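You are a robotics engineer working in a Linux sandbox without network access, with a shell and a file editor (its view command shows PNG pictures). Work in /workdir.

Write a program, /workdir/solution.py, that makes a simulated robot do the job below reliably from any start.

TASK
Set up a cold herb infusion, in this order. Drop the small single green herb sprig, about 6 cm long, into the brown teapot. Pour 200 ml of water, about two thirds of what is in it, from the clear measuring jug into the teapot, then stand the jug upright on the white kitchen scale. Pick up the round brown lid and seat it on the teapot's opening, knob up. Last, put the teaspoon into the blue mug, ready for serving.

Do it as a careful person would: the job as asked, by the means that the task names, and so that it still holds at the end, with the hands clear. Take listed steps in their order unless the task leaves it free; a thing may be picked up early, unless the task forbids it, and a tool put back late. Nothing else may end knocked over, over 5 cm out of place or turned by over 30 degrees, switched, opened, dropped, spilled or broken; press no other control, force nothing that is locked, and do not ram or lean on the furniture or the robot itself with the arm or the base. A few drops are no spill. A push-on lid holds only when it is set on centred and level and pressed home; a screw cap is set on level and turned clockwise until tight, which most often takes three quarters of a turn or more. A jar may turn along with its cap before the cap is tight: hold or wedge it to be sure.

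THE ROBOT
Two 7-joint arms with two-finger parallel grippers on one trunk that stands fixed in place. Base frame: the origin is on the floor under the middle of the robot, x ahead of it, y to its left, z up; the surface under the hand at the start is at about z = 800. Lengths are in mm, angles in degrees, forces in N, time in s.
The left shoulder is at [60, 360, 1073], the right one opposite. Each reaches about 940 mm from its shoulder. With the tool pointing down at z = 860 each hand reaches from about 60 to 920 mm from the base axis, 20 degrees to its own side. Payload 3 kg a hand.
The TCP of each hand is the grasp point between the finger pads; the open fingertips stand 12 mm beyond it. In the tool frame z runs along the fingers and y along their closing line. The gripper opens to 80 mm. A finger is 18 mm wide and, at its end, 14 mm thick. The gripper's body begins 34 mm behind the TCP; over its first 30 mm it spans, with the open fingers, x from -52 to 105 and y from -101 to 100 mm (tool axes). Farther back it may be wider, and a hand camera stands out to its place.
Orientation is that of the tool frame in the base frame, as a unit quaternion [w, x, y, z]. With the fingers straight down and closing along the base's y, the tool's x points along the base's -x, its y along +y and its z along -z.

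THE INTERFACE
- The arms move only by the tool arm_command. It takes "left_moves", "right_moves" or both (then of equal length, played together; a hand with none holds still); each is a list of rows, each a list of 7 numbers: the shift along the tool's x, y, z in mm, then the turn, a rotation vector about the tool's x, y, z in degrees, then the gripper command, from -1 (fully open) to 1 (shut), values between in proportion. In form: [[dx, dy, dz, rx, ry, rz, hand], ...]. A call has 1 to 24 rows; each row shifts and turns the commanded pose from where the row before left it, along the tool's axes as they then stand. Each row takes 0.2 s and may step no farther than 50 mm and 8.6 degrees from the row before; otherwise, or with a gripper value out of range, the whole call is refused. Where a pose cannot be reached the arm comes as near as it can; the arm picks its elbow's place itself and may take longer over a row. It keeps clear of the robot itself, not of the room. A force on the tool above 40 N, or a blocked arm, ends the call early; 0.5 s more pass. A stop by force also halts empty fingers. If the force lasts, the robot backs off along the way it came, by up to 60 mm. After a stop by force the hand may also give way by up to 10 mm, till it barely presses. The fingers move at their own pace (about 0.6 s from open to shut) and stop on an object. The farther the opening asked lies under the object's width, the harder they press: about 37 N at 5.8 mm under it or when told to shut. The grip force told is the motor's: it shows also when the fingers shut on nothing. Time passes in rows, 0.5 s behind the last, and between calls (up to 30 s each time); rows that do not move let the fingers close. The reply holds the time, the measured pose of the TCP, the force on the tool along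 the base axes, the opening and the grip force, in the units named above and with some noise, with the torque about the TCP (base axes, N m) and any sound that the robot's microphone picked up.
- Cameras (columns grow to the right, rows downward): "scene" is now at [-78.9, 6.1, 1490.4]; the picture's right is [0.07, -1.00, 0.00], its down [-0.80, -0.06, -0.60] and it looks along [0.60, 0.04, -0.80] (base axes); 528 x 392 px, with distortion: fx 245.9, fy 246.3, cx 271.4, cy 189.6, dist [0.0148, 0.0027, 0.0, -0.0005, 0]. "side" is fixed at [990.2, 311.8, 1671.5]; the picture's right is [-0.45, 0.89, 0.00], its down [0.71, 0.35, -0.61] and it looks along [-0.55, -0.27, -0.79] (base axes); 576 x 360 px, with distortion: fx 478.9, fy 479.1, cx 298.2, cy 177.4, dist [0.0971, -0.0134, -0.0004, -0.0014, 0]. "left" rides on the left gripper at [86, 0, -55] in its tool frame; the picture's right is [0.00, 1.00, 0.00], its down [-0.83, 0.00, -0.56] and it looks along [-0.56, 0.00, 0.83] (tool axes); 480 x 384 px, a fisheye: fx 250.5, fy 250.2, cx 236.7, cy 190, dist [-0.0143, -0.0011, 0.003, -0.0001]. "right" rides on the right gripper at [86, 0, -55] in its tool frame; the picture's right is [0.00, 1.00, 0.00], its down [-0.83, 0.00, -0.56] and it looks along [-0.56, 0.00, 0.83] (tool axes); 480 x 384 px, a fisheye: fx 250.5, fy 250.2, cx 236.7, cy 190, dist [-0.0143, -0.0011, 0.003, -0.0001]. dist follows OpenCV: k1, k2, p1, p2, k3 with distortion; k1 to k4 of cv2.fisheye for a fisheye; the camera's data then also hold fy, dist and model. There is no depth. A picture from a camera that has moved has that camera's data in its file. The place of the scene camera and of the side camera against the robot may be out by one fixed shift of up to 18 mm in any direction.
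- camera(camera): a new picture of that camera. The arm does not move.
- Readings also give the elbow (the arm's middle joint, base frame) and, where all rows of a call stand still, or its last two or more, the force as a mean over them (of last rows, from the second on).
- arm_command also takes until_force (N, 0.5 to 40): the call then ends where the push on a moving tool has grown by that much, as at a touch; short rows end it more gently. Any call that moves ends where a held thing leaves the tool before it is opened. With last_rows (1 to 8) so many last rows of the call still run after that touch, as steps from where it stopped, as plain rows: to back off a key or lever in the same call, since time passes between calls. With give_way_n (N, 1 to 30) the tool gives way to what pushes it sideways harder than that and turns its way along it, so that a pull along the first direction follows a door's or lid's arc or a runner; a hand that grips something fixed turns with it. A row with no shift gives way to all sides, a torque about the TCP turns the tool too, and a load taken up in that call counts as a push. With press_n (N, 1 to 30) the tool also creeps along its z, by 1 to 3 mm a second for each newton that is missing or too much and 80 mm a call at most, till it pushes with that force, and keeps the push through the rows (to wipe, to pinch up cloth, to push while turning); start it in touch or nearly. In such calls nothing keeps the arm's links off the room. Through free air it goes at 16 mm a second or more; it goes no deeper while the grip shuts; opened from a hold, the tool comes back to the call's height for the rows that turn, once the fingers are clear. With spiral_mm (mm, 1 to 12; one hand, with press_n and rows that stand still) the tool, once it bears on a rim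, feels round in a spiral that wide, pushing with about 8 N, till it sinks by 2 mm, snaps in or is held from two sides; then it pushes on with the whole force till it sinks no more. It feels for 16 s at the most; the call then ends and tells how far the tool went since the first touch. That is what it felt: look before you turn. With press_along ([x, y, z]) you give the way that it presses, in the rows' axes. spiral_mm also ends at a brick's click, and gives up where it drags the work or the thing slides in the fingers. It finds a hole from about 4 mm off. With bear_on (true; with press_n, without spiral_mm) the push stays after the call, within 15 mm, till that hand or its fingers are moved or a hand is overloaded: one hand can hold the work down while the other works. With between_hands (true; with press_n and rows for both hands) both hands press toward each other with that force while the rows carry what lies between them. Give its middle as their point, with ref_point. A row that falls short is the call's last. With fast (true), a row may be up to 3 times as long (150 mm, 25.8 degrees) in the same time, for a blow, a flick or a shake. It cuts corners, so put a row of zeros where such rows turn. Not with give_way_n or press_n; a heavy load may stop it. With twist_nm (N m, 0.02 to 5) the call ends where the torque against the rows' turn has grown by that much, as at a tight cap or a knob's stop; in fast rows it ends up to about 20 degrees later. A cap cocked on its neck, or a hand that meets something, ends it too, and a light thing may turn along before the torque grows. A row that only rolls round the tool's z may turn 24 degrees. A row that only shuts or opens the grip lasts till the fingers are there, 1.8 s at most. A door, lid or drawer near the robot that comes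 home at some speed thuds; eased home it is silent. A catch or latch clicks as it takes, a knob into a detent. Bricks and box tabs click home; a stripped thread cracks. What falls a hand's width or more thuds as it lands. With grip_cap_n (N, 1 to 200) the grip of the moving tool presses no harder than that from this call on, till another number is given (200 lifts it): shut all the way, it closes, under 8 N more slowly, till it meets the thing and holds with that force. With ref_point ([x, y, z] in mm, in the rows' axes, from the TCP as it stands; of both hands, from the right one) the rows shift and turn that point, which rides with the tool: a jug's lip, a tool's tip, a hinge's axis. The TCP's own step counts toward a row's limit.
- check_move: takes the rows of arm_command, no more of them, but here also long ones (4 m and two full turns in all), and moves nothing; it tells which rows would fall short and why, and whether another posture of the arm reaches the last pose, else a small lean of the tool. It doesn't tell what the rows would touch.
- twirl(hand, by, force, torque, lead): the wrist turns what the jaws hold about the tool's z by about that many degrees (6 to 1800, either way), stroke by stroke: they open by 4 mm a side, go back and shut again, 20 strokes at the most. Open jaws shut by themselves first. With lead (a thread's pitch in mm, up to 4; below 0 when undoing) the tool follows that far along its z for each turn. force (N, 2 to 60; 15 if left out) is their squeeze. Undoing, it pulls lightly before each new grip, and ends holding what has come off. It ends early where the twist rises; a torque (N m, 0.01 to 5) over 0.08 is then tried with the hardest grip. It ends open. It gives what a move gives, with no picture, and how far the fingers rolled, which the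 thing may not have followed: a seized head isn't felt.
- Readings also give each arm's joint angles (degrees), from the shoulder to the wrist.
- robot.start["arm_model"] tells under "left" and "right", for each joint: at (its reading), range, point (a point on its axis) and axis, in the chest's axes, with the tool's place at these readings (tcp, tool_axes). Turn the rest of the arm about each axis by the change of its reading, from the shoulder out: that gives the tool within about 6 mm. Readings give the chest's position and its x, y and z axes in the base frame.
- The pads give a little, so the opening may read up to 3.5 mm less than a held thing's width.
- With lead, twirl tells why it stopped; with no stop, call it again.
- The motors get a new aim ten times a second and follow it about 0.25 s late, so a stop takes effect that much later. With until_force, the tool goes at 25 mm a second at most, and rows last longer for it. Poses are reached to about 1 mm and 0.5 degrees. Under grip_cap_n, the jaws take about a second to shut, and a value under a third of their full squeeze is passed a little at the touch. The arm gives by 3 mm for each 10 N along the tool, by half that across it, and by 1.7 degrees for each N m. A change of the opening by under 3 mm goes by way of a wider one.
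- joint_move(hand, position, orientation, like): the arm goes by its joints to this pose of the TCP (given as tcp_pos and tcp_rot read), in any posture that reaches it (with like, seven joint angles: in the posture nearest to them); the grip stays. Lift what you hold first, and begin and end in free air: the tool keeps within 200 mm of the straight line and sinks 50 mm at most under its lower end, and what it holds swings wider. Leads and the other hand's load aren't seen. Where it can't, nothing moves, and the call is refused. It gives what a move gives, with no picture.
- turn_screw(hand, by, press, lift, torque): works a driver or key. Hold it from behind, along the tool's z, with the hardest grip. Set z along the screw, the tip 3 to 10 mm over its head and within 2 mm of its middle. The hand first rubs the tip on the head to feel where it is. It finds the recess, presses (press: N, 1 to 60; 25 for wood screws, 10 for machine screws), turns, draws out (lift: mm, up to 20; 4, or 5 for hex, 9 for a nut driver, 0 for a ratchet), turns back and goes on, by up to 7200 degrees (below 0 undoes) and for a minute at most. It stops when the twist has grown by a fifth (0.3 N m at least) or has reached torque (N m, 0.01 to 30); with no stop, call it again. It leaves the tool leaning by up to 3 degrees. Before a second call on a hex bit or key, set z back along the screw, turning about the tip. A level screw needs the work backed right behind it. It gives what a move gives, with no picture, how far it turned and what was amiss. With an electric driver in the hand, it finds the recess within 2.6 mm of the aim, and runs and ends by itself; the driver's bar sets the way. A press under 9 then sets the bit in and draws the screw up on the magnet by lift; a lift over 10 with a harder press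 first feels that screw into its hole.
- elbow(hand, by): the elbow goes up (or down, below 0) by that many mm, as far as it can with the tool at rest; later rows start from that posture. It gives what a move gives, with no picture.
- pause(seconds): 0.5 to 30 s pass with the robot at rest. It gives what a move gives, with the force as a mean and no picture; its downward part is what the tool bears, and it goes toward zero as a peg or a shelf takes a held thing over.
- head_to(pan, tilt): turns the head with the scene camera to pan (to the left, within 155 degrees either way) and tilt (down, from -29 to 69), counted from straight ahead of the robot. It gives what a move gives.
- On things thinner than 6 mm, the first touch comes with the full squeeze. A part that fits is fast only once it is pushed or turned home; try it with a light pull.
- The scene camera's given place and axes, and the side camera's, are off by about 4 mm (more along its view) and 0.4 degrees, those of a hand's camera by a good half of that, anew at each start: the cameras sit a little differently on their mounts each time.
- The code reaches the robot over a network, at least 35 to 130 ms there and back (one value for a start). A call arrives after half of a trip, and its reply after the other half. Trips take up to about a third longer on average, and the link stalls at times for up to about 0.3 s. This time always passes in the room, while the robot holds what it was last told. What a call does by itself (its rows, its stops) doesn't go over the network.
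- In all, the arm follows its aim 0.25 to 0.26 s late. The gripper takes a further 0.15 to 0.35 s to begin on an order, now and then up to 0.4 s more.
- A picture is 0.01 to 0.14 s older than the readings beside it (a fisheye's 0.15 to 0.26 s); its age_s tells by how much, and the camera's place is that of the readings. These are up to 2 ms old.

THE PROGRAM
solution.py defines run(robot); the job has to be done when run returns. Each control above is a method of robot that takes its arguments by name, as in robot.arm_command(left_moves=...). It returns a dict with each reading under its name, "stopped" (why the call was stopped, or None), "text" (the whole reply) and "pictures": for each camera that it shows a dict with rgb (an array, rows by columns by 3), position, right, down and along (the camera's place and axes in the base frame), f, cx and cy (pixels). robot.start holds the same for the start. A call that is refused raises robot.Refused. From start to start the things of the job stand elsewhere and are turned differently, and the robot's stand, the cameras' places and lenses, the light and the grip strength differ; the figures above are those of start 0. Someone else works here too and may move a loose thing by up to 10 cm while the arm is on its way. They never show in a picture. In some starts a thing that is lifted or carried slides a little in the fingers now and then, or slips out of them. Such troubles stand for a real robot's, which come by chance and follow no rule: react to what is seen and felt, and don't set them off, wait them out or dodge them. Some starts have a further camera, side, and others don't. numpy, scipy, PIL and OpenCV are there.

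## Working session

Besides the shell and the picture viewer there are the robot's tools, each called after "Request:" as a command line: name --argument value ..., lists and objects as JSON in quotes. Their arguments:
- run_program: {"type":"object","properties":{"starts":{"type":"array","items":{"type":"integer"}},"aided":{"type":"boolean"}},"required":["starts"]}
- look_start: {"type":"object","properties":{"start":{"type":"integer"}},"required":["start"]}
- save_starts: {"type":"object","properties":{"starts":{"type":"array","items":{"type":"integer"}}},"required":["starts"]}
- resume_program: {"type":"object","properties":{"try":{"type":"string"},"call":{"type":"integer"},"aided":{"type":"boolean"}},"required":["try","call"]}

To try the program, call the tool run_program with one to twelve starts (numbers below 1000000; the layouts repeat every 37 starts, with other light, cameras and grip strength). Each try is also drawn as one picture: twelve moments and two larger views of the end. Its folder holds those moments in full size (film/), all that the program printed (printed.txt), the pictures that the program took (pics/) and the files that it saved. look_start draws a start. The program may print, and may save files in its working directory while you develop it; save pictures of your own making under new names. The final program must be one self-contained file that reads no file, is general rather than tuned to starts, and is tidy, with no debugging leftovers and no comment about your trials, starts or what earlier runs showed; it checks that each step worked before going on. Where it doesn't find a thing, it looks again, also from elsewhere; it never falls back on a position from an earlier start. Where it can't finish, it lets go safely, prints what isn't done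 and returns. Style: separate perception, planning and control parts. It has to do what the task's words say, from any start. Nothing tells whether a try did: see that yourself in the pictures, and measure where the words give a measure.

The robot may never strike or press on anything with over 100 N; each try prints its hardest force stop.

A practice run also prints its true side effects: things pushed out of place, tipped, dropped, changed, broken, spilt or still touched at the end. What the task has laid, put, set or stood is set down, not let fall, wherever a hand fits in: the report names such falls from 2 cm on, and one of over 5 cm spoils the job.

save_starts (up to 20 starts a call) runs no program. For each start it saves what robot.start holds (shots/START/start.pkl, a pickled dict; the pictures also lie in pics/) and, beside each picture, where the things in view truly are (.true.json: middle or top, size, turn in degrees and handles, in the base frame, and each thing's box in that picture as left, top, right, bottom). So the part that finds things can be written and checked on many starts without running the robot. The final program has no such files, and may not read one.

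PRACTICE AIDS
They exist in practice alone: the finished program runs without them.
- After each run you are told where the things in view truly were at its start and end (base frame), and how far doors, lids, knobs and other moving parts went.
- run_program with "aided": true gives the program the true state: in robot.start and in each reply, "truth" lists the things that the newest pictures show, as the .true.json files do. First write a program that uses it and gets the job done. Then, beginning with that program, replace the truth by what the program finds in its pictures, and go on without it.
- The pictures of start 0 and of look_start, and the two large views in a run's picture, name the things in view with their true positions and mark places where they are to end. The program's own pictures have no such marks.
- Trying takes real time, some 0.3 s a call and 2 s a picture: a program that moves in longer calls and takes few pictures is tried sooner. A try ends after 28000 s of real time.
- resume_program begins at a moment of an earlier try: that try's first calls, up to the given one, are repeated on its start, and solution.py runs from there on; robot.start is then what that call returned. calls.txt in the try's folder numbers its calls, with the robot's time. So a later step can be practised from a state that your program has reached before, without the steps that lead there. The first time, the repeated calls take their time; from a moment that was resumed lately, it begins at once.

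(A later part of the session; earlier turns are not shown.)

```bash
cd /workdir/dev && cat src/c_planning.py
```

```text
# ======================================================================================
# Planning
# ======================================================================================

TRAVEL_Z = TABLE_Z + 200        # TCP height at which the fingers pass over all of the job's things
ELBOW_STRAIGHT = 27.0           # reading of the fourth joint at full stretch
GOOD_MARGIN, LEAST_MARGIN = 18.0, 2.0   # distance from the joint limits
DEXTERITY_DEGREES = 500.0       # turns the arm's manipulability into such a distance
TIP_GAP = 2.2                   # the fingertips close this far above the table


class Chain:
    """Kinematics of one arm. Like the robot, it follows a path with the least joint motion."""

    def __init__(self, model, chest, chest_axes):
        self.zero = np.array(model["at"])
        self.limits = np.array(model["range"])
        self.limits[3, 0] = ELBOW_STRAIGHT
        self.points = np.array(model["point"]) @ chest_axes + chest
        axes = np.array(model["axis"]) @ chest_axes
        self.axes = axes / np.linalg.norm(axes, axis=1, keepdims=True)
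        self.tcp = np.array(model["tcp"]) @ chest_axes + chest
        self.tool = (np.array(model["tool_axes"]) @ chest_axes).T

    def forward(self, joints):
        """TCP position, tool axes and each joint's point and axis, for postures (n, 7)."""
        rotation, shift = np.tile(np.eye(3), (len(joints), 1, 1)), np.zeros((len(joints), 3))
        points, axes = [], []
        for point, axis, angle in zip(self.points, self.axes, (joints - self.zero).T):
            points.append(rotation @ point + shift)
            axes.append(rotation @ axis)
            rotation = rotation @ Rotation.from_rotvec(angle[:, None] * axis, degrees=True).as_matrix()
            shift = points[-1] - rotation @ point
        return rotation @ self.tcp + shift, rotation @ self.tool, np.stack(points, 1), np.stack(axes, 1)

    def follow(self, joints, poses):
        """Tracks paths (n, m, 7). Returns each path's least distance from a joint limit or a singular
        posture (negative if it is out of reach), the joints' points at every pose, and the last postures."""
        joints = np.tile(np.asarray(joints, float), (len(poses), 1))
        margin, trace = np.full(len(poses), np.inf), []
        for goal, goal_axes in zip(poses[..., :3].swapaxes(0, 1), tool_axes(poses).swapaxes(0, 1)):
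            for _ in range(3):
                tcp, tool, points, axes = self.forward(joints)
                twist = Rotation.from_matrix(goal_axes @ tool.swapaxes(1, 2)).as_rotvec()
                error = np.hstack([(goal - tcp) / 1000, twist])
                jacobian = np.concatenate([np.cross(axes, (tcp[:, None] - points) / 1000), axes], 2)
                gram = jacobian.swapaxes(1, 2) @ jacobian + 1e-4 * np.eye(6)
                step = (jacobian @ np.linalg.solve(gram, error[..., None]))[..., 0]
                joints += np.clip(np.degrees(step), -25, 25)
            room = np.minimum(joints - self.limits[:, 0], self.limits[:, 1] - joints).min(1)
            room = np.minimum(room, DEXTERITY_DEGREES * np.sqrt(np.linalg.det(gram)))
            missed = np.linalg.norm(goal - tcp, axis=1)
            margin = np.minimum(margin, np.where(missed > 10, np.minimum(room, -missed), room))
            trace.append(points)
        return margin, np.stack(trace, 1), joints


HAND_BODY = np.vstack([
    grid_points((-21, 0, 21), np.linspace(-101, 101, 15), (-35,)),
    grid_points((-27, 27), np.linspace(-103, 103, 11), (-68,)),
    grid_points((-32, 32), np.linspace(-104, 104, 9), (-110,)),
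    grid_points((-52,), (-18, 0, 18), (-46, -82)),
    grid_points((55,), (0,), (-78,)),
    grid_points((76, 94, 110), (-18, 0, 18), (-52, -80)),
    *[48 * heading(np.arange(0, 360, 45)) + z * Z for z in (-140, -190)],
])
JUG_BODY = np.vstack([
    *[np.interp(z, (0, JUG_HEIGHT), (JUG_FOOT, JUG_RIM)) * heading(np.arange(0, 360, 20)) + z * Z
      for z in np.linspace(0, JUG_HEIGHT, 6)],
    [JUG_LIP, (0, 0, 0), (100, 0, 30), (101, 0, 80), (100, 0, 130)],
])


def finger_points(opening):
    return np.vstack([grid_points((-9, 9), (-opening / 2 - out, opening / 2 + out), (z,))
                      for out, z in ((14, FINGERTIP), (17, -6), (27, -25))])


class Obstacles:
    """Distances to the known things and to the clutter."""

    def __init__(self, things, clutter, without=()):
        self.clutter = clutter
        self.cylinders = [(*thing.point((along, across, height)), radius)
                          for name, thing in things.items() if name not in without
                          for along, across, radius, height in BULK[name]]

    def distance(self, points):
        points = points.astype(np.float32)
        nearest = self.clutter.distance(points)
        for x, y, top, radius in np.float32(self.cylinders):
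            beside = np.hypot(points[..., 0] - x, points[..., 1] - y) - radius
            above = points[..., 2] - top
            apart = np.hypot(np.maximum(beside, 0), np.maximum(above, 0))
            nearest = np.minimum(nearest, apart + np.minimum(np.maximum(beside, above), 0))
        return nearest

    def clearance(self, poses, points):
        """Least distance of points that ride with the tool, (k, 3) or (n, k, 3), on paths (n, m, 7)."""
        points = np.broadcast_to(points, (len(poses), *np.shape(points)[-2:]))
        least = []
        for batch in np.array_split(np.arange(len(poses)), 1 + len(poses) // 40):
            placed = points[batch, None] @ tool_axes(poses[batch]).swapaxes(-1, -2) + poses[batch, :, None, :3]
            least.append(self.distance(placed).min(axis=(1, 2)))
        return np.concatenate(least)


Rating = namedtuple("Rating", "margin clearance")


def rate(arm, paths, obstacles, opening):
    """Joint margin and clearance of the arm on each path (n, keys, 7), starting where it is now. A path that
    is out of reach has no clearance."""
    paths = np.asarray(paths)
    poses = subdivide(np.concatenate([np.tile(arm.aim, (len(paths), 1, 1)), paths], 1), 60, 20)
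    margin, joints, _ = arm.chain.follow(arm.joints, poses)
    clearance = np.full(len(paths), -np.inf)
    ok = margin >= LEAST_MARGIN
    if ok.any():
        poses, wrist, elbow = poses[ok], joints[ok][:, :, 5], joints[ok][:, :, 3]
        forearm = np.stack([wrist + share * (elbow - wrist) for share in (0, 0.25, 0.5)], 2)
        lowest = (poses[..., 2:3] + tool_axes(poses)[..., 2, :] @ HAND_BODY.T).min(axis=(1, 2))
        clearance[ok] = np.min([obstacles.clearance(poses, np.vstack([HAND_BODY, finger_points(opening)])),
                                obstacles.distance(forearm).min(axis=(1, 2)) - 80,
                                2 * (lowest - TABLE_Z)], axis=0)
    return Rating(margin, clearance)


def rate_with_load(arm, paths, obstacles, opening, holds, body, carried):
    """Like rate, also for the held thing's body between the keys given by the slice carried."""
    paths = np.array(paths)
    margin, clearance = rate(arm, paths, obstacles, opening)
    ok = np.isfinite(clearance)
    if ok.any():
        points = np.array([(body - hold.place) @ hold.axes for hold in holds])[ok]
        room = obstacles.clearance(subdivide(paths[ok, carried], 50, 20), points)
        clearance[ok] = np.minimum(clearance[ok], 2 * room)     # a load is meant to come close to its goal
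    return Rating(margin, clearance)


def merit(rating, good_clearance):
    """At most 2, for a path with plenty of room; it falls ever faster as room runs out."""
    shortfall = (np.clip(1 - rating.margin / GOOD_MARGIN, 0, None) ** 2 / 2
                 + np.clip(1 - rating.clearance / good_clearance, 0, None) ** 2 * 2)
    return 2 - shortfall


def best_of(options, merits, rating):
    """The option of most merit among those that are in reach and touch nothing, or None."""
    merits = np.where(rating.clearance > 0, merits, -np.inf)
    return options[np.argmax(merits)] if np.isfinite(merits.max()) else None


def spins_like(spin, period=360):
    """All spins that equal the given one, up to the period, and that a wrist might reach."""
    return np.arange((spin + 290) % period - 290, 290, period)


def held_pose(place, axes, hold, near_spin):
    """Tool pose that puts a held thing at place with the given axes."""
    tool = axes @ hold.axes
    return make_pose(place + axes @ hold.place, spin_of(tool, near_spin), tool)


# ---- Looking -------------------------------------------------------------------------

def viewpoint(target, distance, spin):
    """Pose from which the hand camera sees the target from nearly above, in the free middle of its picture."""
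    axes = turn(Z, spin) @ turn(Y, 12) @ DOWN
    sight = turn(Z, spin) @ turn(Y, -8) @ -Z
    return make_pose(target - distance * sight - axes @ HAND_CAMERA, spin, axes)


def table_lookout(thing, spin):
    return viewpoint(thing.point((0, 0, 0)), 290, spin)


def jug_lookout(jug, spin):
    return viewpoint(jug.point((0, 0, 100)), 265, spin)


def pot_lookout(pot, spin, beyond=52.0):
    """Pose from which the camera sees the whole mouth; the hand stands beyond it by enough to look past the lid."""
    return make_pose(np.array([pot.x, pot.y, TRAVEL_Z + 15]) + beyond * heading(spin), spin)


def mug_lookout(mug, spin):
    """Pose from which the camera sees the mug beside the held spoon."""
    return make_pose(np.array([mug.x, mug.y, TRAVEL_Z + 50]) + 45 * heading(spin) + 85 * heading(spin + 90), spin)


def rim_lookout(mug, spin):
    return viewpoint(mug.point((0, 0, MUG_HEIGHT)), 260, spin)


def display_lookout(scale, spin):
    return viewpoint(scale.point(DISPLAY_MIDDLE), 270, spin)


def plan_spin(arm, obstacles, path, near, unlike=None):
    """The spin with which the arm has most room on path(spin); preferably near one spin and unlike another."""
    spins = np.arange(-180, 181, 15)
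    rating = rate(arm, [path(spin) for spin in spins], obstacles, arm.opening if arm.load else arm.asked_opening)
    merits = merit(rating, 40) - np.abs(spins - near) / 3000
    if unlike is not None:
        merits -= 0.5 * (np.abs(wrap(spins - unlike)) < 60)
    return best_of(spins, merits, rating)


# ---- Grasping and setting aside ------------------------------------------------------

Grasp = namedtuple("Grasp", "arm pose opening merit clearance")


def from_above(pose):
    return [at_height(pose, TRAVEL_Z + 30), at_height(pose, TRAVEL_Z - 20), pose]


def low_grip(spot, pitch, spin, gap):
    """Tool pose with the fingertips astride a spot of the table, leaning by pitch about their closing line."""
    axes = turn(Z, spin) @ turn(Y, pitch) @ DOWN
    depth = -(finger_points(0) @ axes[2]).min()
    return make_pose(spot - 8 * axes[:, 2] * (1, 1, 0) + (depth + gap) * Z, spin, axes)


def best_grasp(arms, obstacles, options, opening, good_clearance=22.0):
    """The best of the options (pose, penalty) for any of the arms, approached from above."""
    paths = np.array([from_above(pose) for pose, _ in options])
    penalties = np.array([penalty for _, penalty in options])
    grasps = []
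    for arm in arms:
        rating = rate(arm, paths, obstacles, opening)
        stretch = np.linalg.norm(paths[:, -1, :3] - arm.chain.points[0], axis=1)
        turning = np.abs(paths[:, -1, 3] - arm.aim[3])
        merits = merit(rating, good_clearance) - penalties - turning / 3000 - stretch / 5000
        k = best_of(range(len(paths)), merits, rating)
        if k is not None:
            grasps.append(Grasp(arm, paths[k, -1], opening, merits[k], rating.clearance[k]))
    return max(grasps, key=lambda grasp: grasp.merit, default=None)


def plan_sprig_grasp(arms, obstacles, sprig):
    """Best upright and square to the stem. Leaning fingertips are low only at one corner and may climb onto
    a leaf, and fingers that shut nearly along the stem may flick it away: these are for tight places."""
    grasps = []
    for skews, opening in (((-15, 0, 15), 54), ((-75, -60, -45, -30, 30, 45, 60, 75, 90), 76)):
        options = [(low_grip(sprig.point((0, 0, 0)), pitch, spin, 0 if pitch else TIP_GAP),
                    (skew / 70) ** 2 + (abs(skew) > 45) + 0.7 * (pitch != 0) + (pitch / 120) ** 2)
                   for skew, pitch in product(skews, range(-45, 46, 15)) for spin in spins_like(sprig.yaw + skew, 180)]
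        grasps.append(best_grasp(arms, obstacles, options, opening))
    return max(filter(None, grasps), key=lambda grasp: grasp.merit, default=None)


def plan_lid_grasp(arms, obstacles, lid):
    place = lid.point((0, 0, LID_HEIGHT - 2))
    return best_grasp(arms, obstacles, [(make_pose(place, spin), 0) for spin in range(-210, 211, 15)], opening=44)


def plan_rest(arm, obstacles, hold, body, next_path, away_from=None):
    """Pose that sets the held thing down on a free part of the arm's side of the table, turned so that
    next_path(thing, spin) has room. body is the thing's points in its own axes."""
    edge, side = obstacles.clutter.table_edge, np.sign(arm.home[1])
    spots = grid_points(edge + np.arange(100, 301, 25), side * np.arange(-75, 451, 25), (TABLE_Z + 5,))
    appeal = (np.minimum(obstacles.distance(spots), 150) + 3 * np.minimum(obstacles.clutter.bare_radius(spots), 70)
              - 0.15 * np.linalg.norm(spots - arm.aim[:3], axis=1))
    if away_from:
        appeal += 3 * np.minimum(np.linalg.norm(spots - away_from.point((0, 0, 0)), axis=1), 200)
    paths = []
    for spot, yaw in product(spots[np.argsort(-appeal)[:16]], range(0, 360, 30)):
        thing = Thing(spot[0], spot[1], yaw)
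        rest = held_pose(thing.point((0, 0, 0)), turn(Z, yaw), hold, arm.aim[3])
        high = at_height(rest, arm.aim[2])
        paths.append([arm.aim, high, rest, high, *next_path(thing, rest[3])])
    rating = rate_with_load(arm, paths, obstacles, 44, [hold] * len(paths), body, slice(0, 3))
    return best_of([path[2] for path in paths], merit(rating, 80), rating)


# ---- The jug -------------------------------------------------------------------------
# The handle lets the full jug swivel between the pads, so the hand pinches the jug's wall just beside
# the handle, far above the water and opposite the spout.

PINCH_BESIDE_HANDLE, PINCH_RADIUS, PINCH_HEIGHT, PINCH_OPENING = 28.0, 55.6, 114.0, 34.0
CARRY_Z = TABLE_Z + POT_HEIGHT + 35     # height of the jug's foot on its way
LIP_BEHIND = 10.0                       # the lip stays this far behind the middle of the mouth,
POUR_TILTS = (0.0, 20.0, 40.0, 55.0, 65.0, 80.0)
LIP_ABOVE = (177.0, 132.0, 78.0, 42.0, 29.0, 19.0)          # and this high over it at those tilts

# What stays in a tipped jug depends only on the tilt. With 200 of its 300 ml gone, the jug weighs 260 g.
FINAL_TILT, FINAL_WEIGHT, GRAMS_PER_DEGREE, WEIGHT_TOLERANCE = 73.7, 260, 13.0, 15


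class JugHold:
    """A pinch of the jug's wall at an azimuth from the handle, with the hand facing either way round."""

    def __init__(self, azimuth, facing):
        self.spin = azimuth + facing * 90
        self.place = PINCH_RADIUS * heading(azimuth) + PINCH_HEIGHT * Z
        self.axes = turn(heading(azimuth + 90), JUG_WALL_SLOPE) @ turn(Z, self.spin) @ DOWN
        # Tipping halfway between the spout and the point opposite the pinch keeps the spout lowest
        # and halves the twist between the pads.
        self.flow = -heading(azimuth / 2)

    def upright(self, foot, yaw):
        """Tool pose for the jug standing with its foot's middle at the given place."""
        return held_pose(foot, turn(Z, yaw), self, yaw + self.spin)

    def grasp(self, jug, near_spin):
        return held_pose(jug.point((0, 0, 0)), turn(Z, jug.yaw), self, near_spin)

    def pouring(self, pot, yaw, tilt):
        """Tool pose for the jug tipped by tilt with its lip over the teapot's mouth."""
        jug_axes = turn(Z, yaw) @ turn(np.cross(Z, self.flow), tilt)
        height = POT_HEIGHT + np.interp(tilt, POUR_TILTS, LIP_ABOVE)
        lip = pot.point((0, 0, height)) - LIP_BEHIND * turn(Z, yaw) @ self.flow
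        return make_pose(lip + jug_axes @ (self.place - JUG_LIP), yaw + self.spin, jug_axes @ self.axes)

    def lookout(self, pot, yaw):
        """Pose short of pouring, from which the camera sees the teapot's mouth past the jug's glass."""
        axes = turn(Z, yaw)
        foot = np.array([pot.x, pot.y, CARRY_Z]) + axes @ (65 * heading(self.spin) + 2.2 * self.place * (1, 1, 0))
        return self.upright(foot, yaw)

    def tilt(self, pose):
        return float(np.degrees(np.arccos(min(1, (tool_axes(pose) @ self.axes.T)[2, 2]))))


Pinch = namedtuple("Pinch", "hold spin clearance pour_yaw", defaults=(None,))


def pinch_options(jug, azimuths):
    """Each way to pinch the jug at those azimuths, with the path that takes it up."""
    for hold in (JugHold(side * azimuth, facing) for azimuth in azimuths for side in (1, -1) for facing in (1, -1)):
        for spin in spins_like(jug.yaw + hold.spin):
            grasp = hold.grasp(jug, spin)
            yield hold, spin, [at_height(grasp, TRAVEL_Z + 60), grasp, shifted(grasp, (CARRY_Z - jug.z) * Z)]


def pinch_path(jug, near_spin):
    """Path that measures the jug from both sides and then pinches it beside the handle."""
    grasp = JugHold(PINCH_BESIDE_HANDLE, 1).grasp(jug, near_spin)
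    return [jug_lookout(jug, -90), jug_lookout(jug, 90), at_height(grasp, TRAVEL_Z + 60), grasp]


def plan_pour(arm, obstacles, jug, pot):
    """Chooses the pinch together with the side of the teapot to pour from."""
    options, paths = [], []
    for hold, spin, approach in pinch_options(jug, [PINCH_BESIDE_HANDLE]):
        for yaw in np.arange(-240, 241, 12) - hold.spin:
            options.append((hold, spin, yaw))
            paths.append(approach + [hold.lookout(pot, yaw)] + [hold.pouring(pot, yaw, tilt) for tilt in POUR_TILTS])
    holds = [hold for hold, _, _ in options]
    rating = rate_with_load(arm, paths, obstacles, PINCH_OPENING, holds, JUG_BODY, slice(2, None))
    merits = merit(rating, 40) - np.array([abs(yaw + hold.spin - spin) for hold, spin, yaw in options]) / 2500
    pinches = [Pinch(hold, spin, room, yaw) for (hold, spin, yaw), room in zip(options, rating.clearance)]
    return best_of(pinches, merits, rating)


def plan_shifting_pinch(arm, obstacles, jug):
    """Any pinch that lifts the jug out of a tight place."""
    holds, spins, paths = zip(*pinch_options(jug, range(30, 121, 15)))
    rating = rate(arm, paths, obstacles, PINCH_OPENING)
    merits = merit(rating, 50) - np.abs(np.array(spins) - arm.aim[3]) / 2500
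    return best_of([Pinch(*option) for option in zip(holds, spins, rating.clearance)], merits, rating)


def plan_jug_stand(arm, obstacles, hold, scale):
    """Yaw with which to stand the held jug on the scale; the handle is kept off the display."""
    foot, yaws = scale.point(PAN_MIDDLE), np.arange(-240, 241, 12) - hold.spin
    paths = [[arm.aim, hold.upright(np.r_[foot[:2], CARRY_Z], yaw), hold.upright(foot, yaw)] for yaw in yaws]
    rating = rate_with_load(arm, paths, obstacles, PINCH_OPENING, [hold] * len(yaws), JUG_BODY, slice(None))
    over_display = np.abs(wrap(yaws - scale.yaw)) > 135
    merits = merit(rating, 50) - np.abs(yaws + hold.spin - arm.aim[3]) / 2500 - 0.3 * over_display
    return best_of(yaws, merits, rating)


# ---- The spoon -----------------------------------------------------------------------

SPOON_OPENING = 26.0
SPOON_WAIST = -18.0     # here the handle arches high enough off the table for a firm grip
SPOON_BODY = np.vstack([SPOON_PROFILE * (1, side, 1) for side in (1, -1)])


def spoon_grip(spoon, along, pitch, spin):
    """Tool pose with the fingertips astride the spoon, along mm from its middle. With a positive pitch
    the fingers point towards the bowl."""
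    gap = np.clip(np.interp(along - 5, *SPOON_PROFILE[:, ::2].T) - 4, -1, TIP_GAP)
    return low_grip(spoon.point((along, 0, 0)), -pitch * np.sign(heading(spin) @ heading(spoon.yaw)), spin, gap)


def serving_path(spoon, near_spin):
    """Path to the best grasp for standing the spoon in the mug."""
    return from_above(spoon_grip(spoon, SPOON_WAIST, 30, near_spin + wrap(spoon.yaw + 180 - near_spin)))


def plan_serving_grasp(arms, obstacles, spoon):
    """A slanted grasp of the handle, from which the spoon can be stood in the mug."""
    slants = ((14, 180), (22, 180), (30, 180), (36, 180), (14, 0), (20, 0))
    options = [(spoon_grip(spoon, SPOON_WAIST, pitch, spin), abs(pitch - 30) / 50)
               for pitch, facing in slants for spin in spins_like(spoon.yaw + facing)]
    return best_grasp(arms, obstacles, options, SPOON_OPENING, good_clearance=18)


def plan_shifting_grasp(arms, obstacles, spoon):
    """Any grasp that lifts the spoon out of a tight place."""
    places = {SPOON_WAIST: 0.0, -35: 0.15, -55: 0.4, 0: 0.3, 46: 0.4}       # with how much less sure they hold
    options = [(spoon_grip(spoon, along, pitch, spin), places[along] + (skew / 35) ** 2 + (pitch / 100) ** 2)
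               for along, pitch, skew in product(places, range(-45, 46, 15), range(-30, 31, 15))
               for spin in spins_like(spoon.yaw + skew, 180)]
    return best_grasp(arms, obstacles, options, opening=38, good_clearance=16)


def spoon_path(mug, azimuth, lean, hold, near_spin):
    """Tool poses that bring the spoon's tip down over the middle of the mug's mouth and slide it to the floor,
    with the handle leaning towards azimuth."""
    axes = turn(Z, azimuth + 180) @ turn(Y, 90 - lean)
    aside = (MUG_HEIGHT / 2 * np.tan(np.radians(lean)) - 2) * heading(azimuth)
    tips = mug.point(grid_points((0,), (0,), (MUG_HEIGHT + 55, MUG_HEIGHT + 12, MUG_FLOOR + 4)))
    tips[-1] -= aside
    return [held_pose(tip - SPOON_TIP * axes[:, 0], axes, hold, near_spin) for tip in tips]


def plan_spoon_stand(arm, obstacles, mug, hold):
    """The best of the paths that lower the held spoon into the mug."""
    paths, penalties = [], []
    for azimuth, lean in product(range(0, 360, 15), (15, 22)):
        for spin in spins_like(spoon_path(mug, azimuth, lean, hold, 0)[0][3]):
            paths.append(spoon_path(mug, azimuth, lean, hold, spin))
            over_handle = abs(wrap(azimuth - mug.yaw)) < 40
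            penalties.append(abs(spin - arm.aim[3]) / 2500 + (22 - lean) / 60 + 0.3 * over_handle)
    margin, clearance = rate(arm, paths, obstacles, SPOON_OPENING)
    # The fingers reach into the mug, but the rest of the hand has to stay clear of it.
    over_mug = Obstacles({"mug": mug}, obstacles.clutter).clearance(np.array(paths), HAND_BODY)
    rating = Rating(margin, np.minimum(clearance, 2 * over_mug))
    return best_of(paths, merit(rating, 24) - penalties, rating)
```

```bash
cd /workdir/dev && cat src/d_control.py; cat logger.py
```

```text
# ======================================================================================
# Control
# ======================================================================================

# Places of the TCP for looking at the whole table: x, y to the arm's own side, and the tool's lean.
SURVEY_Z, STEREO_BASE = TABLE_Z + 360, 60.0
SURVEYS = (((490, 290, 16), (680, 170, 0)), ((470, 130, 16), (660, 340, 8)))
HOME, PARKING = (500, 420, 16), (430, 640, 16)
ATTEMPTS = 8
GRIP_WIDTHS = {"sprig": (2.0, 50.0), "jug": (2.0, 7.0), "lid": (15.0, 23.0), "spoon": (1.2, 33.0)}
EMPTY_WIDTH = 0.8


class Setback(Exception):
    """A step did not go as planned, and may be tried again."""


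class GiveUp(Exception):
    """The job cannot be finished."""


def required(plan, trouble):
    if plan is None:
        raise Setback(trouble)
    return plan


# What a hand holds, the pose and the width with which it took it up, and the opening that frees it.
Load = namedtuple("Load", "name rest width opening")


class Arm:
    """One arm with its gripper and camera. aim is the pose that it was last told to take, and anchor the
    best guess at the robot's own commanded pose, from which the next rows count."""

    def __init__(self, robot, side):
        self.robot, self.side = robot, side
        self.reading = start = robot.start
        self.chain = Chain(start["arm_model"][side], np.array(start["chest position"]), np.array(start["chest axes"]))
        self.aim = np.zeros(7)
        self.aim = self.anchor = self.measured()
        self.asked_opening = self.opening
        self.load = None
        self.home = self.high_pose(*HOME)
        self.home_joints = self.chain.follow(self.joints, subdivide(np.array([[self.aim, self.home]]), 30, 10))[2][0]

    @property
    def joints(self):
        return np.array(self.reading[self.side + "_joint angles"])

    @property
    def opening(self):
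        return self.reading[self.side + "_grip_width"]

    def measured(self):
        w, x, y, z = self.reading[self.side + "_tcp_rot"]
        axes = Rotation.from_quat([x, y, z, w]).as_matrix()
        return make_pose(self.reading[self.side + "_tcp_pos"], spin_of(axes, self.aim[3]), axes)

    def high_pose(self, x, y, lean):
        return make_pose((x, y if self.side == "left" else -y, SURVEY_Z), 0, turn(Y, lean) @ DOWN)

    def play(self, poses, **options):
        """Sends the poses as rows. Returns why the robot stopped early, or None."""
        grip = np.clip(1 - self.asked_opening / 40, -1, 1)
        path = np.vstack([self.anchor, poses])
        for first in range(0, len(poses), 24):
            part = path[first:first + 25]
            axes = tool_axes(part)
            back = axes[:-1].swapaxes(1, 2)
            shifts = (back @ np.diff(part[:, :3], axis=0)[..., None])[..., 0]
            turns = Rotation.from_matrix(back @ axes[1:]).as_rotvec(degrees=True)
            rows = np.column_stack([shifts, turns, np.full(len(shifts), grip)])
            self.reading = self.robot.arm_command(**{self.side + "_moves": rows.tolist()}, **options)
            self.aim = part[len(part) // 2]
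            stopped = self.reading["stopped"] or self.falls_short(part[-1])
            if stopped:
                self.aim = self.anchor = self.measured()
                return stopped
        self.aim = path[-1]
        self.anchor = (self.aim + self.measured()) / 2
        return None

    def falls_short(self, pose):
        """Says so if the arm is not at the pose, even after a moment to catch up."""
        for _ in range(3):
            if np.linalg.norm(self.measured()[:3] - pose[:3]) < 8:
                return None
            self.reading = self.robot.pause(seconds=0.5)
        return "it falls short of its pose"

    def path(self, keys, step, turn_step):
        return subdivide(np.array([self.anchor, *keys]), step, turn_step)

    def check_load(self):
        if self.load and self.opening < EMPTY_WIDTH:
            name, self.load = self.load.name, None
            raise Setback(f"the {name} is no longer in the hand")

    def grip_change(self):
        """The change of the opening since last asked. A thing that shifts between the pads changes it."""
        before, self.load = self.load.width, self.load._replace(width=self.opening)
        return abs(self.opening - before)

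    def move(self, *keys, step=40.0, turn_step=8.0, **options):
        """Goes through the key poses, and checks that it got there with what it holds."""
        stopped = self.play(self.path(keys, step, turn_step), **options)
        self.check_load()
        if stopped:
            raise Setback(f"the {self.side} arm stopped ({stopped})")

    def lower(self, pose):
        """A slow move that gives up at any touch."""
        self.move(pose, step=5, until_force=6)

    def touch(self, pose, force=4.0, step=2.0):
        """Creeps towards the pose until the hand feels a touch. Tells whether it did."""
        stopped = self.play(self.path([pose], step, 2), until_force=force)
        self.check_load()
        return stopped is not None

    def preset(self, opening):
        """Lets the fingers go to this opening during the next move."""
        self.asked_opening = opening

    def grasp(self, name):
        """Shuts the fingers, and checks that they hold something of the right width."""
        rest, opening = self.aim, self.asked_opening
        self.preset(0)
        self.play([self.anchor] * 3)
        width, (least, most) = self.opening, GRIP_WIDTHS[name]
        if not least <= width <= most:
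            self.release(opening)
            raise Setback(f"the fingers missed the {name}: they shut to {width} mm")
        self.load = Load(name, rest, width, opening)

    def release(self, opening):
        self.load = None
        self.preset(opening)
        self.play([self.anchor] * 3)

    def set_down(self, rest):
        """Carries the load to where rest has it on the table, lowers it until it touches and lets go."""
        high = max(self.aim[2], rest[2] + 45)
        if np.hypot(*(self.aim - rest)[:2]) > 15:
            high = max(high, CARRY_Z + PINCH_HEIGHT)
        self.move(at_height(self.aim, high), at_height(rest, high), shifted(rest, 45 * Z), step=18, turn_step=5)
        self.touch(rest, step=2.5)
        self.release(self.load.opening)

    def wait(self, seconds):
        self.reading = self.robot.pause(seconds=seconds)
        self.check_load()

    def rise(self, z=TRAVEL_Z, step=25.0):
        if self.aim[2] < z:
            self.move(at_height(self.aim, z), step=step)

    def go_home(self):
        """Up out of the way and back to the first posture, which also clears any drift of the elbow."""
        if np.allclose(self.aim, self.home):
            return
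        for z, step in ((TRAVEL_Z, 15), (TRAVEL_Z + 115, 35)):
            if self.aim[2] < z:
                self.play(self.path([at_height(self.aim, z)], step, 8))
        self.preset(80)
        x, y, z, w = Rotation.from_matrix(tool_axes(self.home)).as_quat()
        try:
            self.reading = self.robot.joint_move(hand=self.side, position=self.home[:3].tolist(),
                                                 orientation=[w, x, y, z], like=self.home_joints.tolist())
            self.aim = self.anchor = self.home
            if self.reading["stopped"]:
                self.aim = self.anchor = self.measured()
        except self.robot.Refused:
            self.play(self.path([self.home], 40, 8))

    def park(self):
        """From home further out, so that the other arm has the whole table."""
        self.move(self.high_pose(*PARKING))

    def picture(self):
        """A picture is a little older than its readings, so the arm first comes to rest."""
        self.wait(0.5)
        return Picture(self.robot.camera(camera=self.side)["pictures"][self.side], self.measured(), self.opening)


class Job:
    """The steps of the job, each with a check of its result."""

    def __init__(self, robot):
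        self.left, self.right = self.arms = Arm(robot, "left"), Arm(robot, "right")
        self.things = {}        # where each thing stands, or stood before it was picked up
        self.clutter = None
        self.placed = set()     # what has been let go of at its goal, and what it rests on
        self.attempt = 0        # how often the present step has failed
        self.final_tilt, self.poured = FINAL_TILT, False

    # ---- Looking ---------------------------------------------------------------------

    def survey(self, *needed):
        """Finds the things and the clutter from above; looks from elsewhere if one is missing."""
        kept = {name: thing for name, thing in self.things.items() if name in self.placed}
        pictures = []
        for spots in SURVEYS:
            for arm in self.arms:
                arm.go_home()
            for arm in self.arms:
                for (x, y, lean), further in product(spots, (0, STEREO_BASE)):
                    arm.move(arm.high_pose(x + further, y, lean))
                    pictures.append(arm.picture())
                arm.move(arm.home)
            found = {name: locate(name, pictures[::2]) for name in BULK if name not in self.placed}
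            self.things = {**kept, **{name: thing for name, thing in found.items() if thing}}
            missing = [name for name in needed if name not in self.things]
            if not missing:
                self.clutter = Clutter(pictures, self.things)
                return
        raise GiveUp("cannot find the " + " or the ".join(missing))

    def sight(self, name, picture):
        return required(locate(name, [picture], self.things[name]), f"the {name} is no longer where it was")

    def confirm(self, name, picture):
        """Measures a thing once more, and checks that it has stayed in its place."""
        seen = self.sight(name, picture)
        moved, slant = seen.distance_to(self.things[name]), seen.distance_to(Thing(*picture.position[:2]))
        if moved > 10 + 0.05 * slant:       # a slanting view is less exact
            raise Setback(f"the {name} is {moved:.0f} mm from where it was")
        return seen

    def spin_for(self, arm, name, lookout, near, unlike=None):
        spin = plan_spin(arm, self.obstacles(), lambda spin: [lookout(self.things[name], spin)], near, unlike)
        return required(spin, f"there is no room to look at the {name}")

    def follow(self, arm, name, lookout, **pace):
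        """Goes to the lookout pose for a thing and measures it, again if it was not where expected."""
        for _ in range(4):
            before = self.things[name]
            arm.move(lookout(before), **pace)
            self.things[name] = self.sight(name, arm.picture())
            if self.things[name].distance_to(before) < 12:
                return self.things[name]
        raise Setback(f"the {name} does not stay in one place")

    def inspect(self, arm, name, lookout, judge, near=None):
        """Judges a result at a thing from a lookout, and from a second side if the first does not show it."""
        thing, spin = self.things[name], None
        arm.preset(70)
        for _ in range(2):
            spin = self.spin_for(arm, name, lookout, arm.aim[3] if near is None else near, unlike=spin)
            arm.move(lookout(thing, spin))
            picture = arm.picture()
            seen = thing if name in self.placed else locate(name, [picture], thing)
            verdict = seen and judge(picture, seen)
            if verdict:
                return verdict
        return False

    def obstacles(self, *without):
        return Obstacles(self.things, self.clutter, [*without, *(arm.load.name for arm in self.arms if arm.load)])

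    def working_arm(self):
        return max(self.arms, key=lambda arm: np.abs(arm.aim - arm.home).sum())

    # ---- Picking up and putting back -------------------------------------------------

    def pick(self, name, planner, arms):
        """Grasps a thing that lies on the table, looking again at each stage on the way to it."""
        def plan(candidates):
            grasp = required(planner(candidates, self.obstacles(name), self.things[name]),
                             f"there is no room to grasp the {name}")
            grasp.arm.preset(grasp.opening)
            return grasp

        grasp = plan(arms)
        arm = grasp.arm
        spin = plan_spin(arm, self.obstacles(name), near=grasp.pose[3],
                         path=lambda spin: [table_lookout(self.things[name], spin), *from_above(grasp.pose)])
        required(spin, f"there is no room to look at the {name}")
        planned_for = self.follow(arm, name, lambda thing: table_lookout(thing, spin))
        pose = plan([arm]).pose
        arm.move(*from_above(pose)[:-1])
        arm.lower(shifted(pose, 60 * Z))
        thing = self.confirm(name, arm.picture())
        pose = shifted(pose, thing.point((0, 0, 0)) - planned_for.point((0, 0, 0)))
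        arm.lower(shifted(pose, 20 * Z))
        if arm.touch(shifted(pose, 4 * Z), force=3, step=1) or arm.touch(pose, force=3, step=0.5):
            arm.move(shifted(arm.aim, 0.6 * Z))
        arm.grasp(name)
        back, pose = turn(Z, -planned_for.yaw), arm.measured()
        return arm, Hold(back @ (pose[:3] - thing.point((0, 0, 0))), back @ tool_axes(pose))

    def set_aside(self, arm, hold, body, next_path):
        """Sets the load down in a free place, where it can be grasped better and leaves room at the sprig."""
        rest = plan_rest(arm, self.obstacles(), hold, body, next_path, away_from=self.things.get("sprig"))
        arm.set_down(required(rest, f"there is no free place for the {arm.load.name}"))

    def recover(self):
        """Puts back what the hands hold and takes them out of the way."""
        for arm in self.arms:
            for where_it_was in (True, False):
                try:
                    if arm.load:
                        arm.set_down(arm.load.rest if where_it_was else at_height(arm.aim, arm.load.rest[2]))
                except Setback as why:
                    print(f"While putting a thing back: {why}.")
            if arm.load:
                arm.release(arm.load.opening)
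            arm.go_home()

    def over_pot(self, arm, low_z, beyond):
        """Carries what the hand holds to the teapot and measures its mouth. Returns the hand's spin."""
        pot = self.things["teapot"]
        arm.rise(TRAVEL_Z + 15)
        spin = plan_spin(arm, self.obstacles("teapot"), near=arm.aim[3], path=lambda spin: [
            pot_lookout(pot, spin, beyond), *(make_pose((pot.x, pot.y, z), spin) for z in (TRAVEL_Z, low_z))])
        required(spin, "the teapot is out of reach")
        self.follow(arm, "teapot", lambda pot: pot_lookout(pot, spin, beyond), step=18)
        return spin

    # ---- The sprig -------------------------------------------------------------------

    def jug_blocks_sprig(self):
        """Whether the full jug leaves no grasp of the sprig, or only a poor one that keeps failing."""
< truncated lines 327-328 >
            return grasp.merit if grasp else -np.inf

        crowded = best_merit()
        return (crowded == -np.inf or self.attempt >= 3) and best_merit("jug") > crowded + 0.5

    def drop_sprig(self):
        self.survey("sprig", "teapot")
        if self.jug_blocks_sprig():
            self.right.park()
            self.measure_jug()
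            self.shift_jug()
            self.survey("sprig", "teapot")
        arm, _ = self.pick("sprig", plan_sprig_grasp, self.arms)
        arm.move(shifted(arm.aim, 60 * Z), step=12)
        release_z = TABLE_Z + POT_HEIGHT - 2
        spin, pot = self.over_pot(arm, release_z, beyond=0), self.things["teapot"]
        arm.move(make_pose((pot.x, pot.y, release_z + 40), spin), step=25)
        arm.lower(make_pose((pot.x, pot.y, release_z), spin))
        arm.release(40)
        self.placed.add("sprig")
        arm.move(shifted(arm.aim, 35 * Z), step=12)
        arm.rise()

    def sprig_is_done(self):
        if self.inspect(self.working_arm(), "teapot", pot_lookout, sprig_is_in):
            self.placed.add("sprig")
        elif "sprig" in self.placed:
            # It was let go inside the mouth, so it can only be out of sight in there unless it shows elsewhere.
            self.placed.remove("sprig")
            self.survey("teapot")
            if "sprig" not in self.things:
                self.placed.add("sprig")
        if "sprig" in self.placed:
            self.things.pop("sprig", None)
        return "sprig" in self.placed

    # ---- The water -------------------------------------------------------------------

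    def take_jug(self, pinch):
        arm, jug = self.left, self.things["jug"]
        grasp = pinch.hold.grasp(jug, pinch.spin)
        arm.preset(PINCH_OPENING)
        arm.move(at_height(grasp, TRAVEL_Z + 60), shifted(grasp, 60 * Z))
        if "jug" not in self.placed:
            self.confirm("jug", arm.picture())
        arm.move(grasp, step=4, until_force=4)
        arm.grasp("jug")
        arm.move(shifted(arm.aim, (CARRY_Z - jug.z) * Z), step=12)

    def measure_jug(self):
        """Looking at the jug from two opposite sides cancels the camera's error, which leaves room for the
        fingers beside the handle."""
        first = self.follow(self.left, "jug", lambda jug: jug_lookout(jug, -90))
        self.left.move(jug_lookout(first, 90))
        second = self.confirm("jug", self.left.picture())
        yaw = first.yaw + wrap(second.yaw - first.yaw) / 2
        self.things["jug"] = Thing((first.x + second.x) / 2, (first.y + second.y) / 2, yaw)

    def find_pinch(self):
        """Measures the teapot and the jug closely and plans the pour."""
        self.survey("jug", "teapot", "scale")
        self.right.park()
        spin = self.spin_for(self.left, "teapot", pot_lookout, near=0)
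        self.follow(self.left, "teapot", lambda pot: pot_lookout(pot, spin))
        self.left.move(make_pose((*self.things["jug"][:2], TRAVEL_Z + 80), spin))
        if "jug" not in self.placed:
            self.measure_jug()
        return plan_pour(self.left, self.obstacles("jug"), self.things["jug"], self.things["teapot"])

    def shift_jug(self):
        pinch = required(plan_shifting_pinch(self.left, self.obstacles("jug"), self.things["jug"]),
                         "there is no room to grasp the jug")
        self.take_jug(pinch)
        self.placed.discard("jug")
        self.set_aside(self.left, pinch.hold, JUG_BODY, pinch_path)

    def pour(self, hold, yaw):
        """Tips the jug in stages, and only as long as it sits in the fingers as it did."""
        arm, pot = self.left, self.things["teapot"]
        arm.move(hold.lookout(pot, yaw), step=18, turn_step=6)
        picture = arm.picture()
        self.confirm("teapot", picture)
        if arm.grip_change() > 0.3 and jug_slide(picture, hold) > 15:
            raise Setback("the jug has slid down in the fingers")
        brisk, gentle = 3.0, 0.5        # degrees a row, before and while the water runs
        stages = [((0,), brisk), ((20, 40), brisk), ((52,), brisk),
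                  ((55, 62), gentle), ((65, 68), gentle), ((self.final_tilt,), gentle)]
        try:
            for tilts, turn_step in stages:
                if arm.grip_change() > 0.6:
                    raise Setback("the grip on the jug has changed")
                arm.move(*(hold.pouring(pot, yaw, tilt) for tilt in tilts), step=15, turn_step=turn_step)
            self.poured = True
            arm.wait(4)
        finally:
            # The way back is higher, in case the jug has slid down in the fingers.
            arm.move(arm.aim, *(shifted(hold.pouring(pot, yaw, tilt), 25 * (tilt < 50) * Z)
                                for tilt in POUR_TILTS[::-1] if tilt < hold.tilt(arm.aim) - 1), step=15, turn_step=3)

    def stand_jug(self, hold):
        arm = self.left
        yaw = required(plan_jug_stand(arm, self.obstacles("scale"), hold, self.things["scale"]),
                       "the scale is out of reach")
        scale = self.follow(arm, "scale", lambda scale: hold.upright(np.r_[scale.point(PAN_MIDDLE)[:2], CARRY_Z], yaw),
                            step=18, turn_step=6)
        foot = scale.point(PAN_MIDDLE)
        stand = hold.upright(foot, yaw)
        arm.move(shifted(stand, 45 * Z), step=15)
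        if not arm.touch(shifted(stand, -8 * Z), step=2.5):
            raise Setback("the jug met no scale")
        arm.release(PINCH_OPENING)
        self.things["jug"] = Thing(foot[0], foot[1], yaw, foot[2])
        self.placed |= {"jug", "scale"}
        arm.move(shifted(arm.aim, -50 * tool_axes(arm.aim)[:, 2]), step=15)
        arm.rise(TRAVEL_Z + 40)

    def pour_water(self):
        pinch = self.find_pinch()
        if pinch is None or pinch.clearance < 15:
            self.shift_jug()
            pinch = required(self.find_pinch(), "there is no way to pour from where the jug stands")
        self.take_jug(pinch)
        if not self.poured:
            self.pour(pinch.hold, pinch.pour_yaw)
        self.stand_jug(pinch.hold)

    def water_is_done(self):
        """The scale tells how much is left in the jug. If that is too much, the next pour goes steeper."""
        if not (self.poured and "jug" in self.placed):
            return False
        weight = self.inspect(self.left, "scale", display_lookout, read_scale, near=self.things["scale"].yaw)
        if not weight:
            print("The jug was felt to stand on the scale, but the display cannot be read.")
            return True
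        print(f"The scale shows {weight} g: about {200 + FINAL_WEIGHT - weight} ml have left the jug.")
        if weight > FINAL_WEIGHT + WEIGHT_TOLERANCE:
            # A new pinch may hold the jug a little differently, so the tilt is made up only in part.
            self.final_tilt += min(0.5 * (weight - FINAL_WEIGHT) / GRAMS_PER_DEGREE, 1.0)
            self.poured = False
        return self.poured

    # ---- The lid ---------------------------------------------------------------------

    def seat_lid(self):
        self.survey("lid", "teapot")
        arm, hold = self.pick("lid", plan_lid_grasp, self.arms)
        seat_z = TABLE_Z + LID_SEAT_HEIGHT + hold.place[2]
        arm.move(shifted(arm.aim, 60 * Z), step=12)
        # The same camera measures the lid in the hand and the mouth, so that its own error cancels.
        offset = (hold.place + lid_slip(arm.picture(), hold)) * (1, 1, 0) @ hold.axes
        spin, pot = self.over_pot(arm, seat_z, beyond=52), self.things["teapot"]
        seat = make_pose(np.array([pot.x, pot.y, seat_z]) + turn(Z, spin) @ DOWN @ offset, spin)
        arm.move(shifted(seat, 30 * Z), step=25)
        if not arm.touch(shifted(seat, -8 * Z), force=6):
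            raise Setback("the lid met no teapot")
        if arm.aim[2] > seat_z + 5:
            raise Setback(f"the lid stops {arm.aim[2] - seat_z:.0f} mm above its seat")
        arm.release(44)
        self.things["lid"] = pot._replace(z=TABLE_Z + LID_SEAT_HEIGHT)
        self.placed |= {"lid", "teapot"}
        arm.rise()

    def lid_is_done(self):
        if "lid" in self.placed and not self.inspect(self.working_arm(), "teapot", pot_lookout, mouth_is_shut):
            self.placed -= {"lid", "teapot"}
        return "lid" in self.placed

    # ---- The spoon -------------------------------------------------------------------

    def take_spoon(self, planner):
        arm, hold = self.pick("spoon", planner, [self.right])
        arm.move(shifted(arm.aim, 130 * Z), step=15)
        arm.rise(TRAVEL_Z + 30)
        return Hold(hold.place * (1, 0, 1), hold.axes)      # the fingers have centred it

    def serve_spoon(self):
        arm = self.right
        self.survey("spoon", "mug")
        grasp = plan_serving_grasp([arm], self.obstacles("spoon"), self.things["spoon"])
        if grasp is None or grasp.clearance < 9:
            self.set_aside(arm, self.take_spoon(plan_shifting_grasp), SPOON_BODY, serving_path)
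            self.survey("spoon", "mug")
        hold = self.take_spoon(plan_serving_grasp)
        spin = self.spin_for(arm, "mug", mug_lookout, near=arm.aim[3])
        mug = self.follow(arm, "mug", lambda mug: mug_lookout(mug, spin), step=25)
        path = plan_spoon_stand(arm, self.obstacles("mug"), mug, hold)
        if path is None:
            self.set_aside(arm, hold, SPOON_BODY, serving_path)
            raise Setback("the spoon could not go into the mug as it was held")
        high, entry, low = path
        arm.move(high, entry, step=20)
        if arm.touch(low, force=2.5, step=3) and arm.aim[2] > low[2] + 10:
            raise Setback(f"the spoon stops {arm.aim[2] - low[2]:.0f} mm above the mug's floor")
        arm.release(15)
        self.placed.add("spoon")
        del self.things["spoon"]
        arm.move(shifted(arm.aim, 70 * Z), step=8)
        arm.rise(TRAVEL_Z + 40)

    def spoon_is_done(self):
        if "spoon" in self.placed and not self.inspect(self.right, "mug", rim_lookout, spoon_is_in):
            self.placed.remove("spoon")
        return "spoon" in self.placed

    # ---- The whole job ---------------------------------------------------------------

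    def guarded(self, action):
        """The action's result, or None after a setback."""
        try:
            return action()
        except Setback as why:
            print(f"Setback: {why}.")
            self.recover()
            return None

    def accomplish(self, step, is_done):
        done = False
        for self.attempt in range(ATTEMPTS):
            if done is not None:        # if only the check was cut short, only the check is repeated
                self.guarded(step)
            done = self.guarded(is_done)
            if done:
                return
        raise GiveUp(f"{ATTEMPTS} attempts did not do it")


def run(robot):
    job = Job(robot)
    steps = [("the sprig into the teapot", job.drop_sprig, job.sprig_is_done),
             ("200 ml of water into the teapot and the jug onto the scale", job.pour_water, job.water_is_done),
             ("the lid onto the teapot", job.seat_lid, job.lid_is_done),
             ("the teaspoon into the mug", job.serve_spoon, job.spoon_is_done)]
    try:
        while steps:
            job.accomplish(*steps[0][1:])
            steps.pop(0)
        print("All four steps are done.")
    except Exception as why:        # whatever stops the job, the hands still let go safely
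        print(f"Stopping: {why}. Not done: " + "; ".join(step[0] for step in steps) + ".")
    job.recover()

# ---- development only: logs pictures and events
import pickle as _pickle, sys as _sys, builtins as _bi
_run = run
_lines = []
def print(*a, **k):
    _lines.append(' '.join(str(round(float(x),1)) if isinstance(x,(float,np.floating)) else str(x) for x in a))
_NAMES={'marjoram sprig':'sprig','teapot':'teapot','measuring jug':'jug','teapot lid':'lid','teaspoon':'spoon','mug':'mug','kitchen scale pan':'scale'}
class _Spy:
    def __init__(s, robot):
        s._r = robot; s.start = robot.start; s.Refused = robot.Refused; s.log = []; s.last = robot.start; s.n = 0; s.trace=[]
        s._note(robot.start,'start')
    def _note(s, r, name):
        if 'TRUE' not in globals(): globals()['TRUE']={}
        for t in r.get('truth') or []:
            if t['name'] in _NAMES: TRUE[t['name']] = t
        if 'time' in r:
            s.last = r
            s.trace.append((s.n,name,_sys._getframe(2).f_code.co_name,{k:v for k,v in r.items() if k not in('pictures','truth','arm_model','text')},{_NAMES[t['name']]:t for t in r.get('truth') or [] if t['name'] in _NAMES}))
            for k in r:
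                if 'sound' in k or 'hear' in k or 'micro' in k: print('  [%d] %s: %s'%(s.n,k,r[k]))
            if r.get('stopped') and 'as was asked' not in r['stopped']: print('  [%d] %s'%(s.n,r['stopped'][:90]))
    def __getattr__(s, name):
        f = getattr(s._r, name)
        def call(**k):
            s.n += 1
            r = f(**k); s._note(r,name)
            if name == 'camera':
                fr = _sys._getframe(1); tags = []
                while fr and len(tags) < 5:
                    tags.append(fr.f_code.co_name + (':'+fr.f_locals['name'] if isinstance(fr.f_locals.get('name'),str) else '')); fr = fr.f_back
                d = dict(r['pictures'][k['camera']]); d.update(cam=k['camera'], tags=tags, call=s.n, truth={_NAMES[n]:t for n,t in TRUE.items()}, seen=[_NAMES[t['name']] for t in r.get('truth') or [] if t['name'] in _NAMES],
                    read={a:b for a,b in s.last.items() if a not in('pictures','truth','text','arm_model')})
                s.log.append(d)
            return r
        return call
def run(robot):
    spy = _Spy(robot)
    try: _run(spy)
    finally:
        _pickle.dump(spy.log, open('log.pkl','wb')); _pickle.dump(spy.trace, open('trace.pkl','wb'))
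        open('out.txt','w').write('\n'.join(_lines)+'\n')
        _bi.print(' | '.join(l for l in _lines if not l.startswith(('#','  [')))[-globals().get("TAIL",600):])
def _wrap(name, show):
    f = globals()[name]
    def g(*a, **k):
        r = f(*a, **k); print('#', name, show(r, a) if r is not None else None); return r
    globals()[name] = g
_wrap('plan_pour', lambda r, a: 'az%.0f spin%.0f c%.0f dir%.0f' % (np.degrees(np.arctan2(*r.hold.place[1::-1])), r.spin, r.clearance, wrap(r.pour_yaw + 180)))
_wrap('plan_shifting_pinch', lambda r, a: 'az%.0f spin%.0f c%.0f' % (np.degrees(np.arctan2(*r.hold.place[1::-1])), r.spin, r.clearance))
_wrap('plan_rest', lambda r, a: np.round(r))
_wrap('best_grasp', lambda r, a: '%s %s m%.2f c%.0f' % (r.arm.side, np.round(r.pose), r.merit, r.clearance))
_wrap('lid_slip', lambda r, a: r.round(1))
_touch = Arm.touch
def _t(self, pose, **k):
    r = _touch(self, pose, **k); print('# touch', _sys._getframe(1).f_code.co_name, r, self.aim[2] - pose[2]); return r
Arm.touch = _t
_grasp = Arm.grasp
def _g(self, name):
    _grasp(self, name); print('# grasp', name, self.opening, self.reading[self.side + '_grip_force'])
Arm.grasp = _g
```

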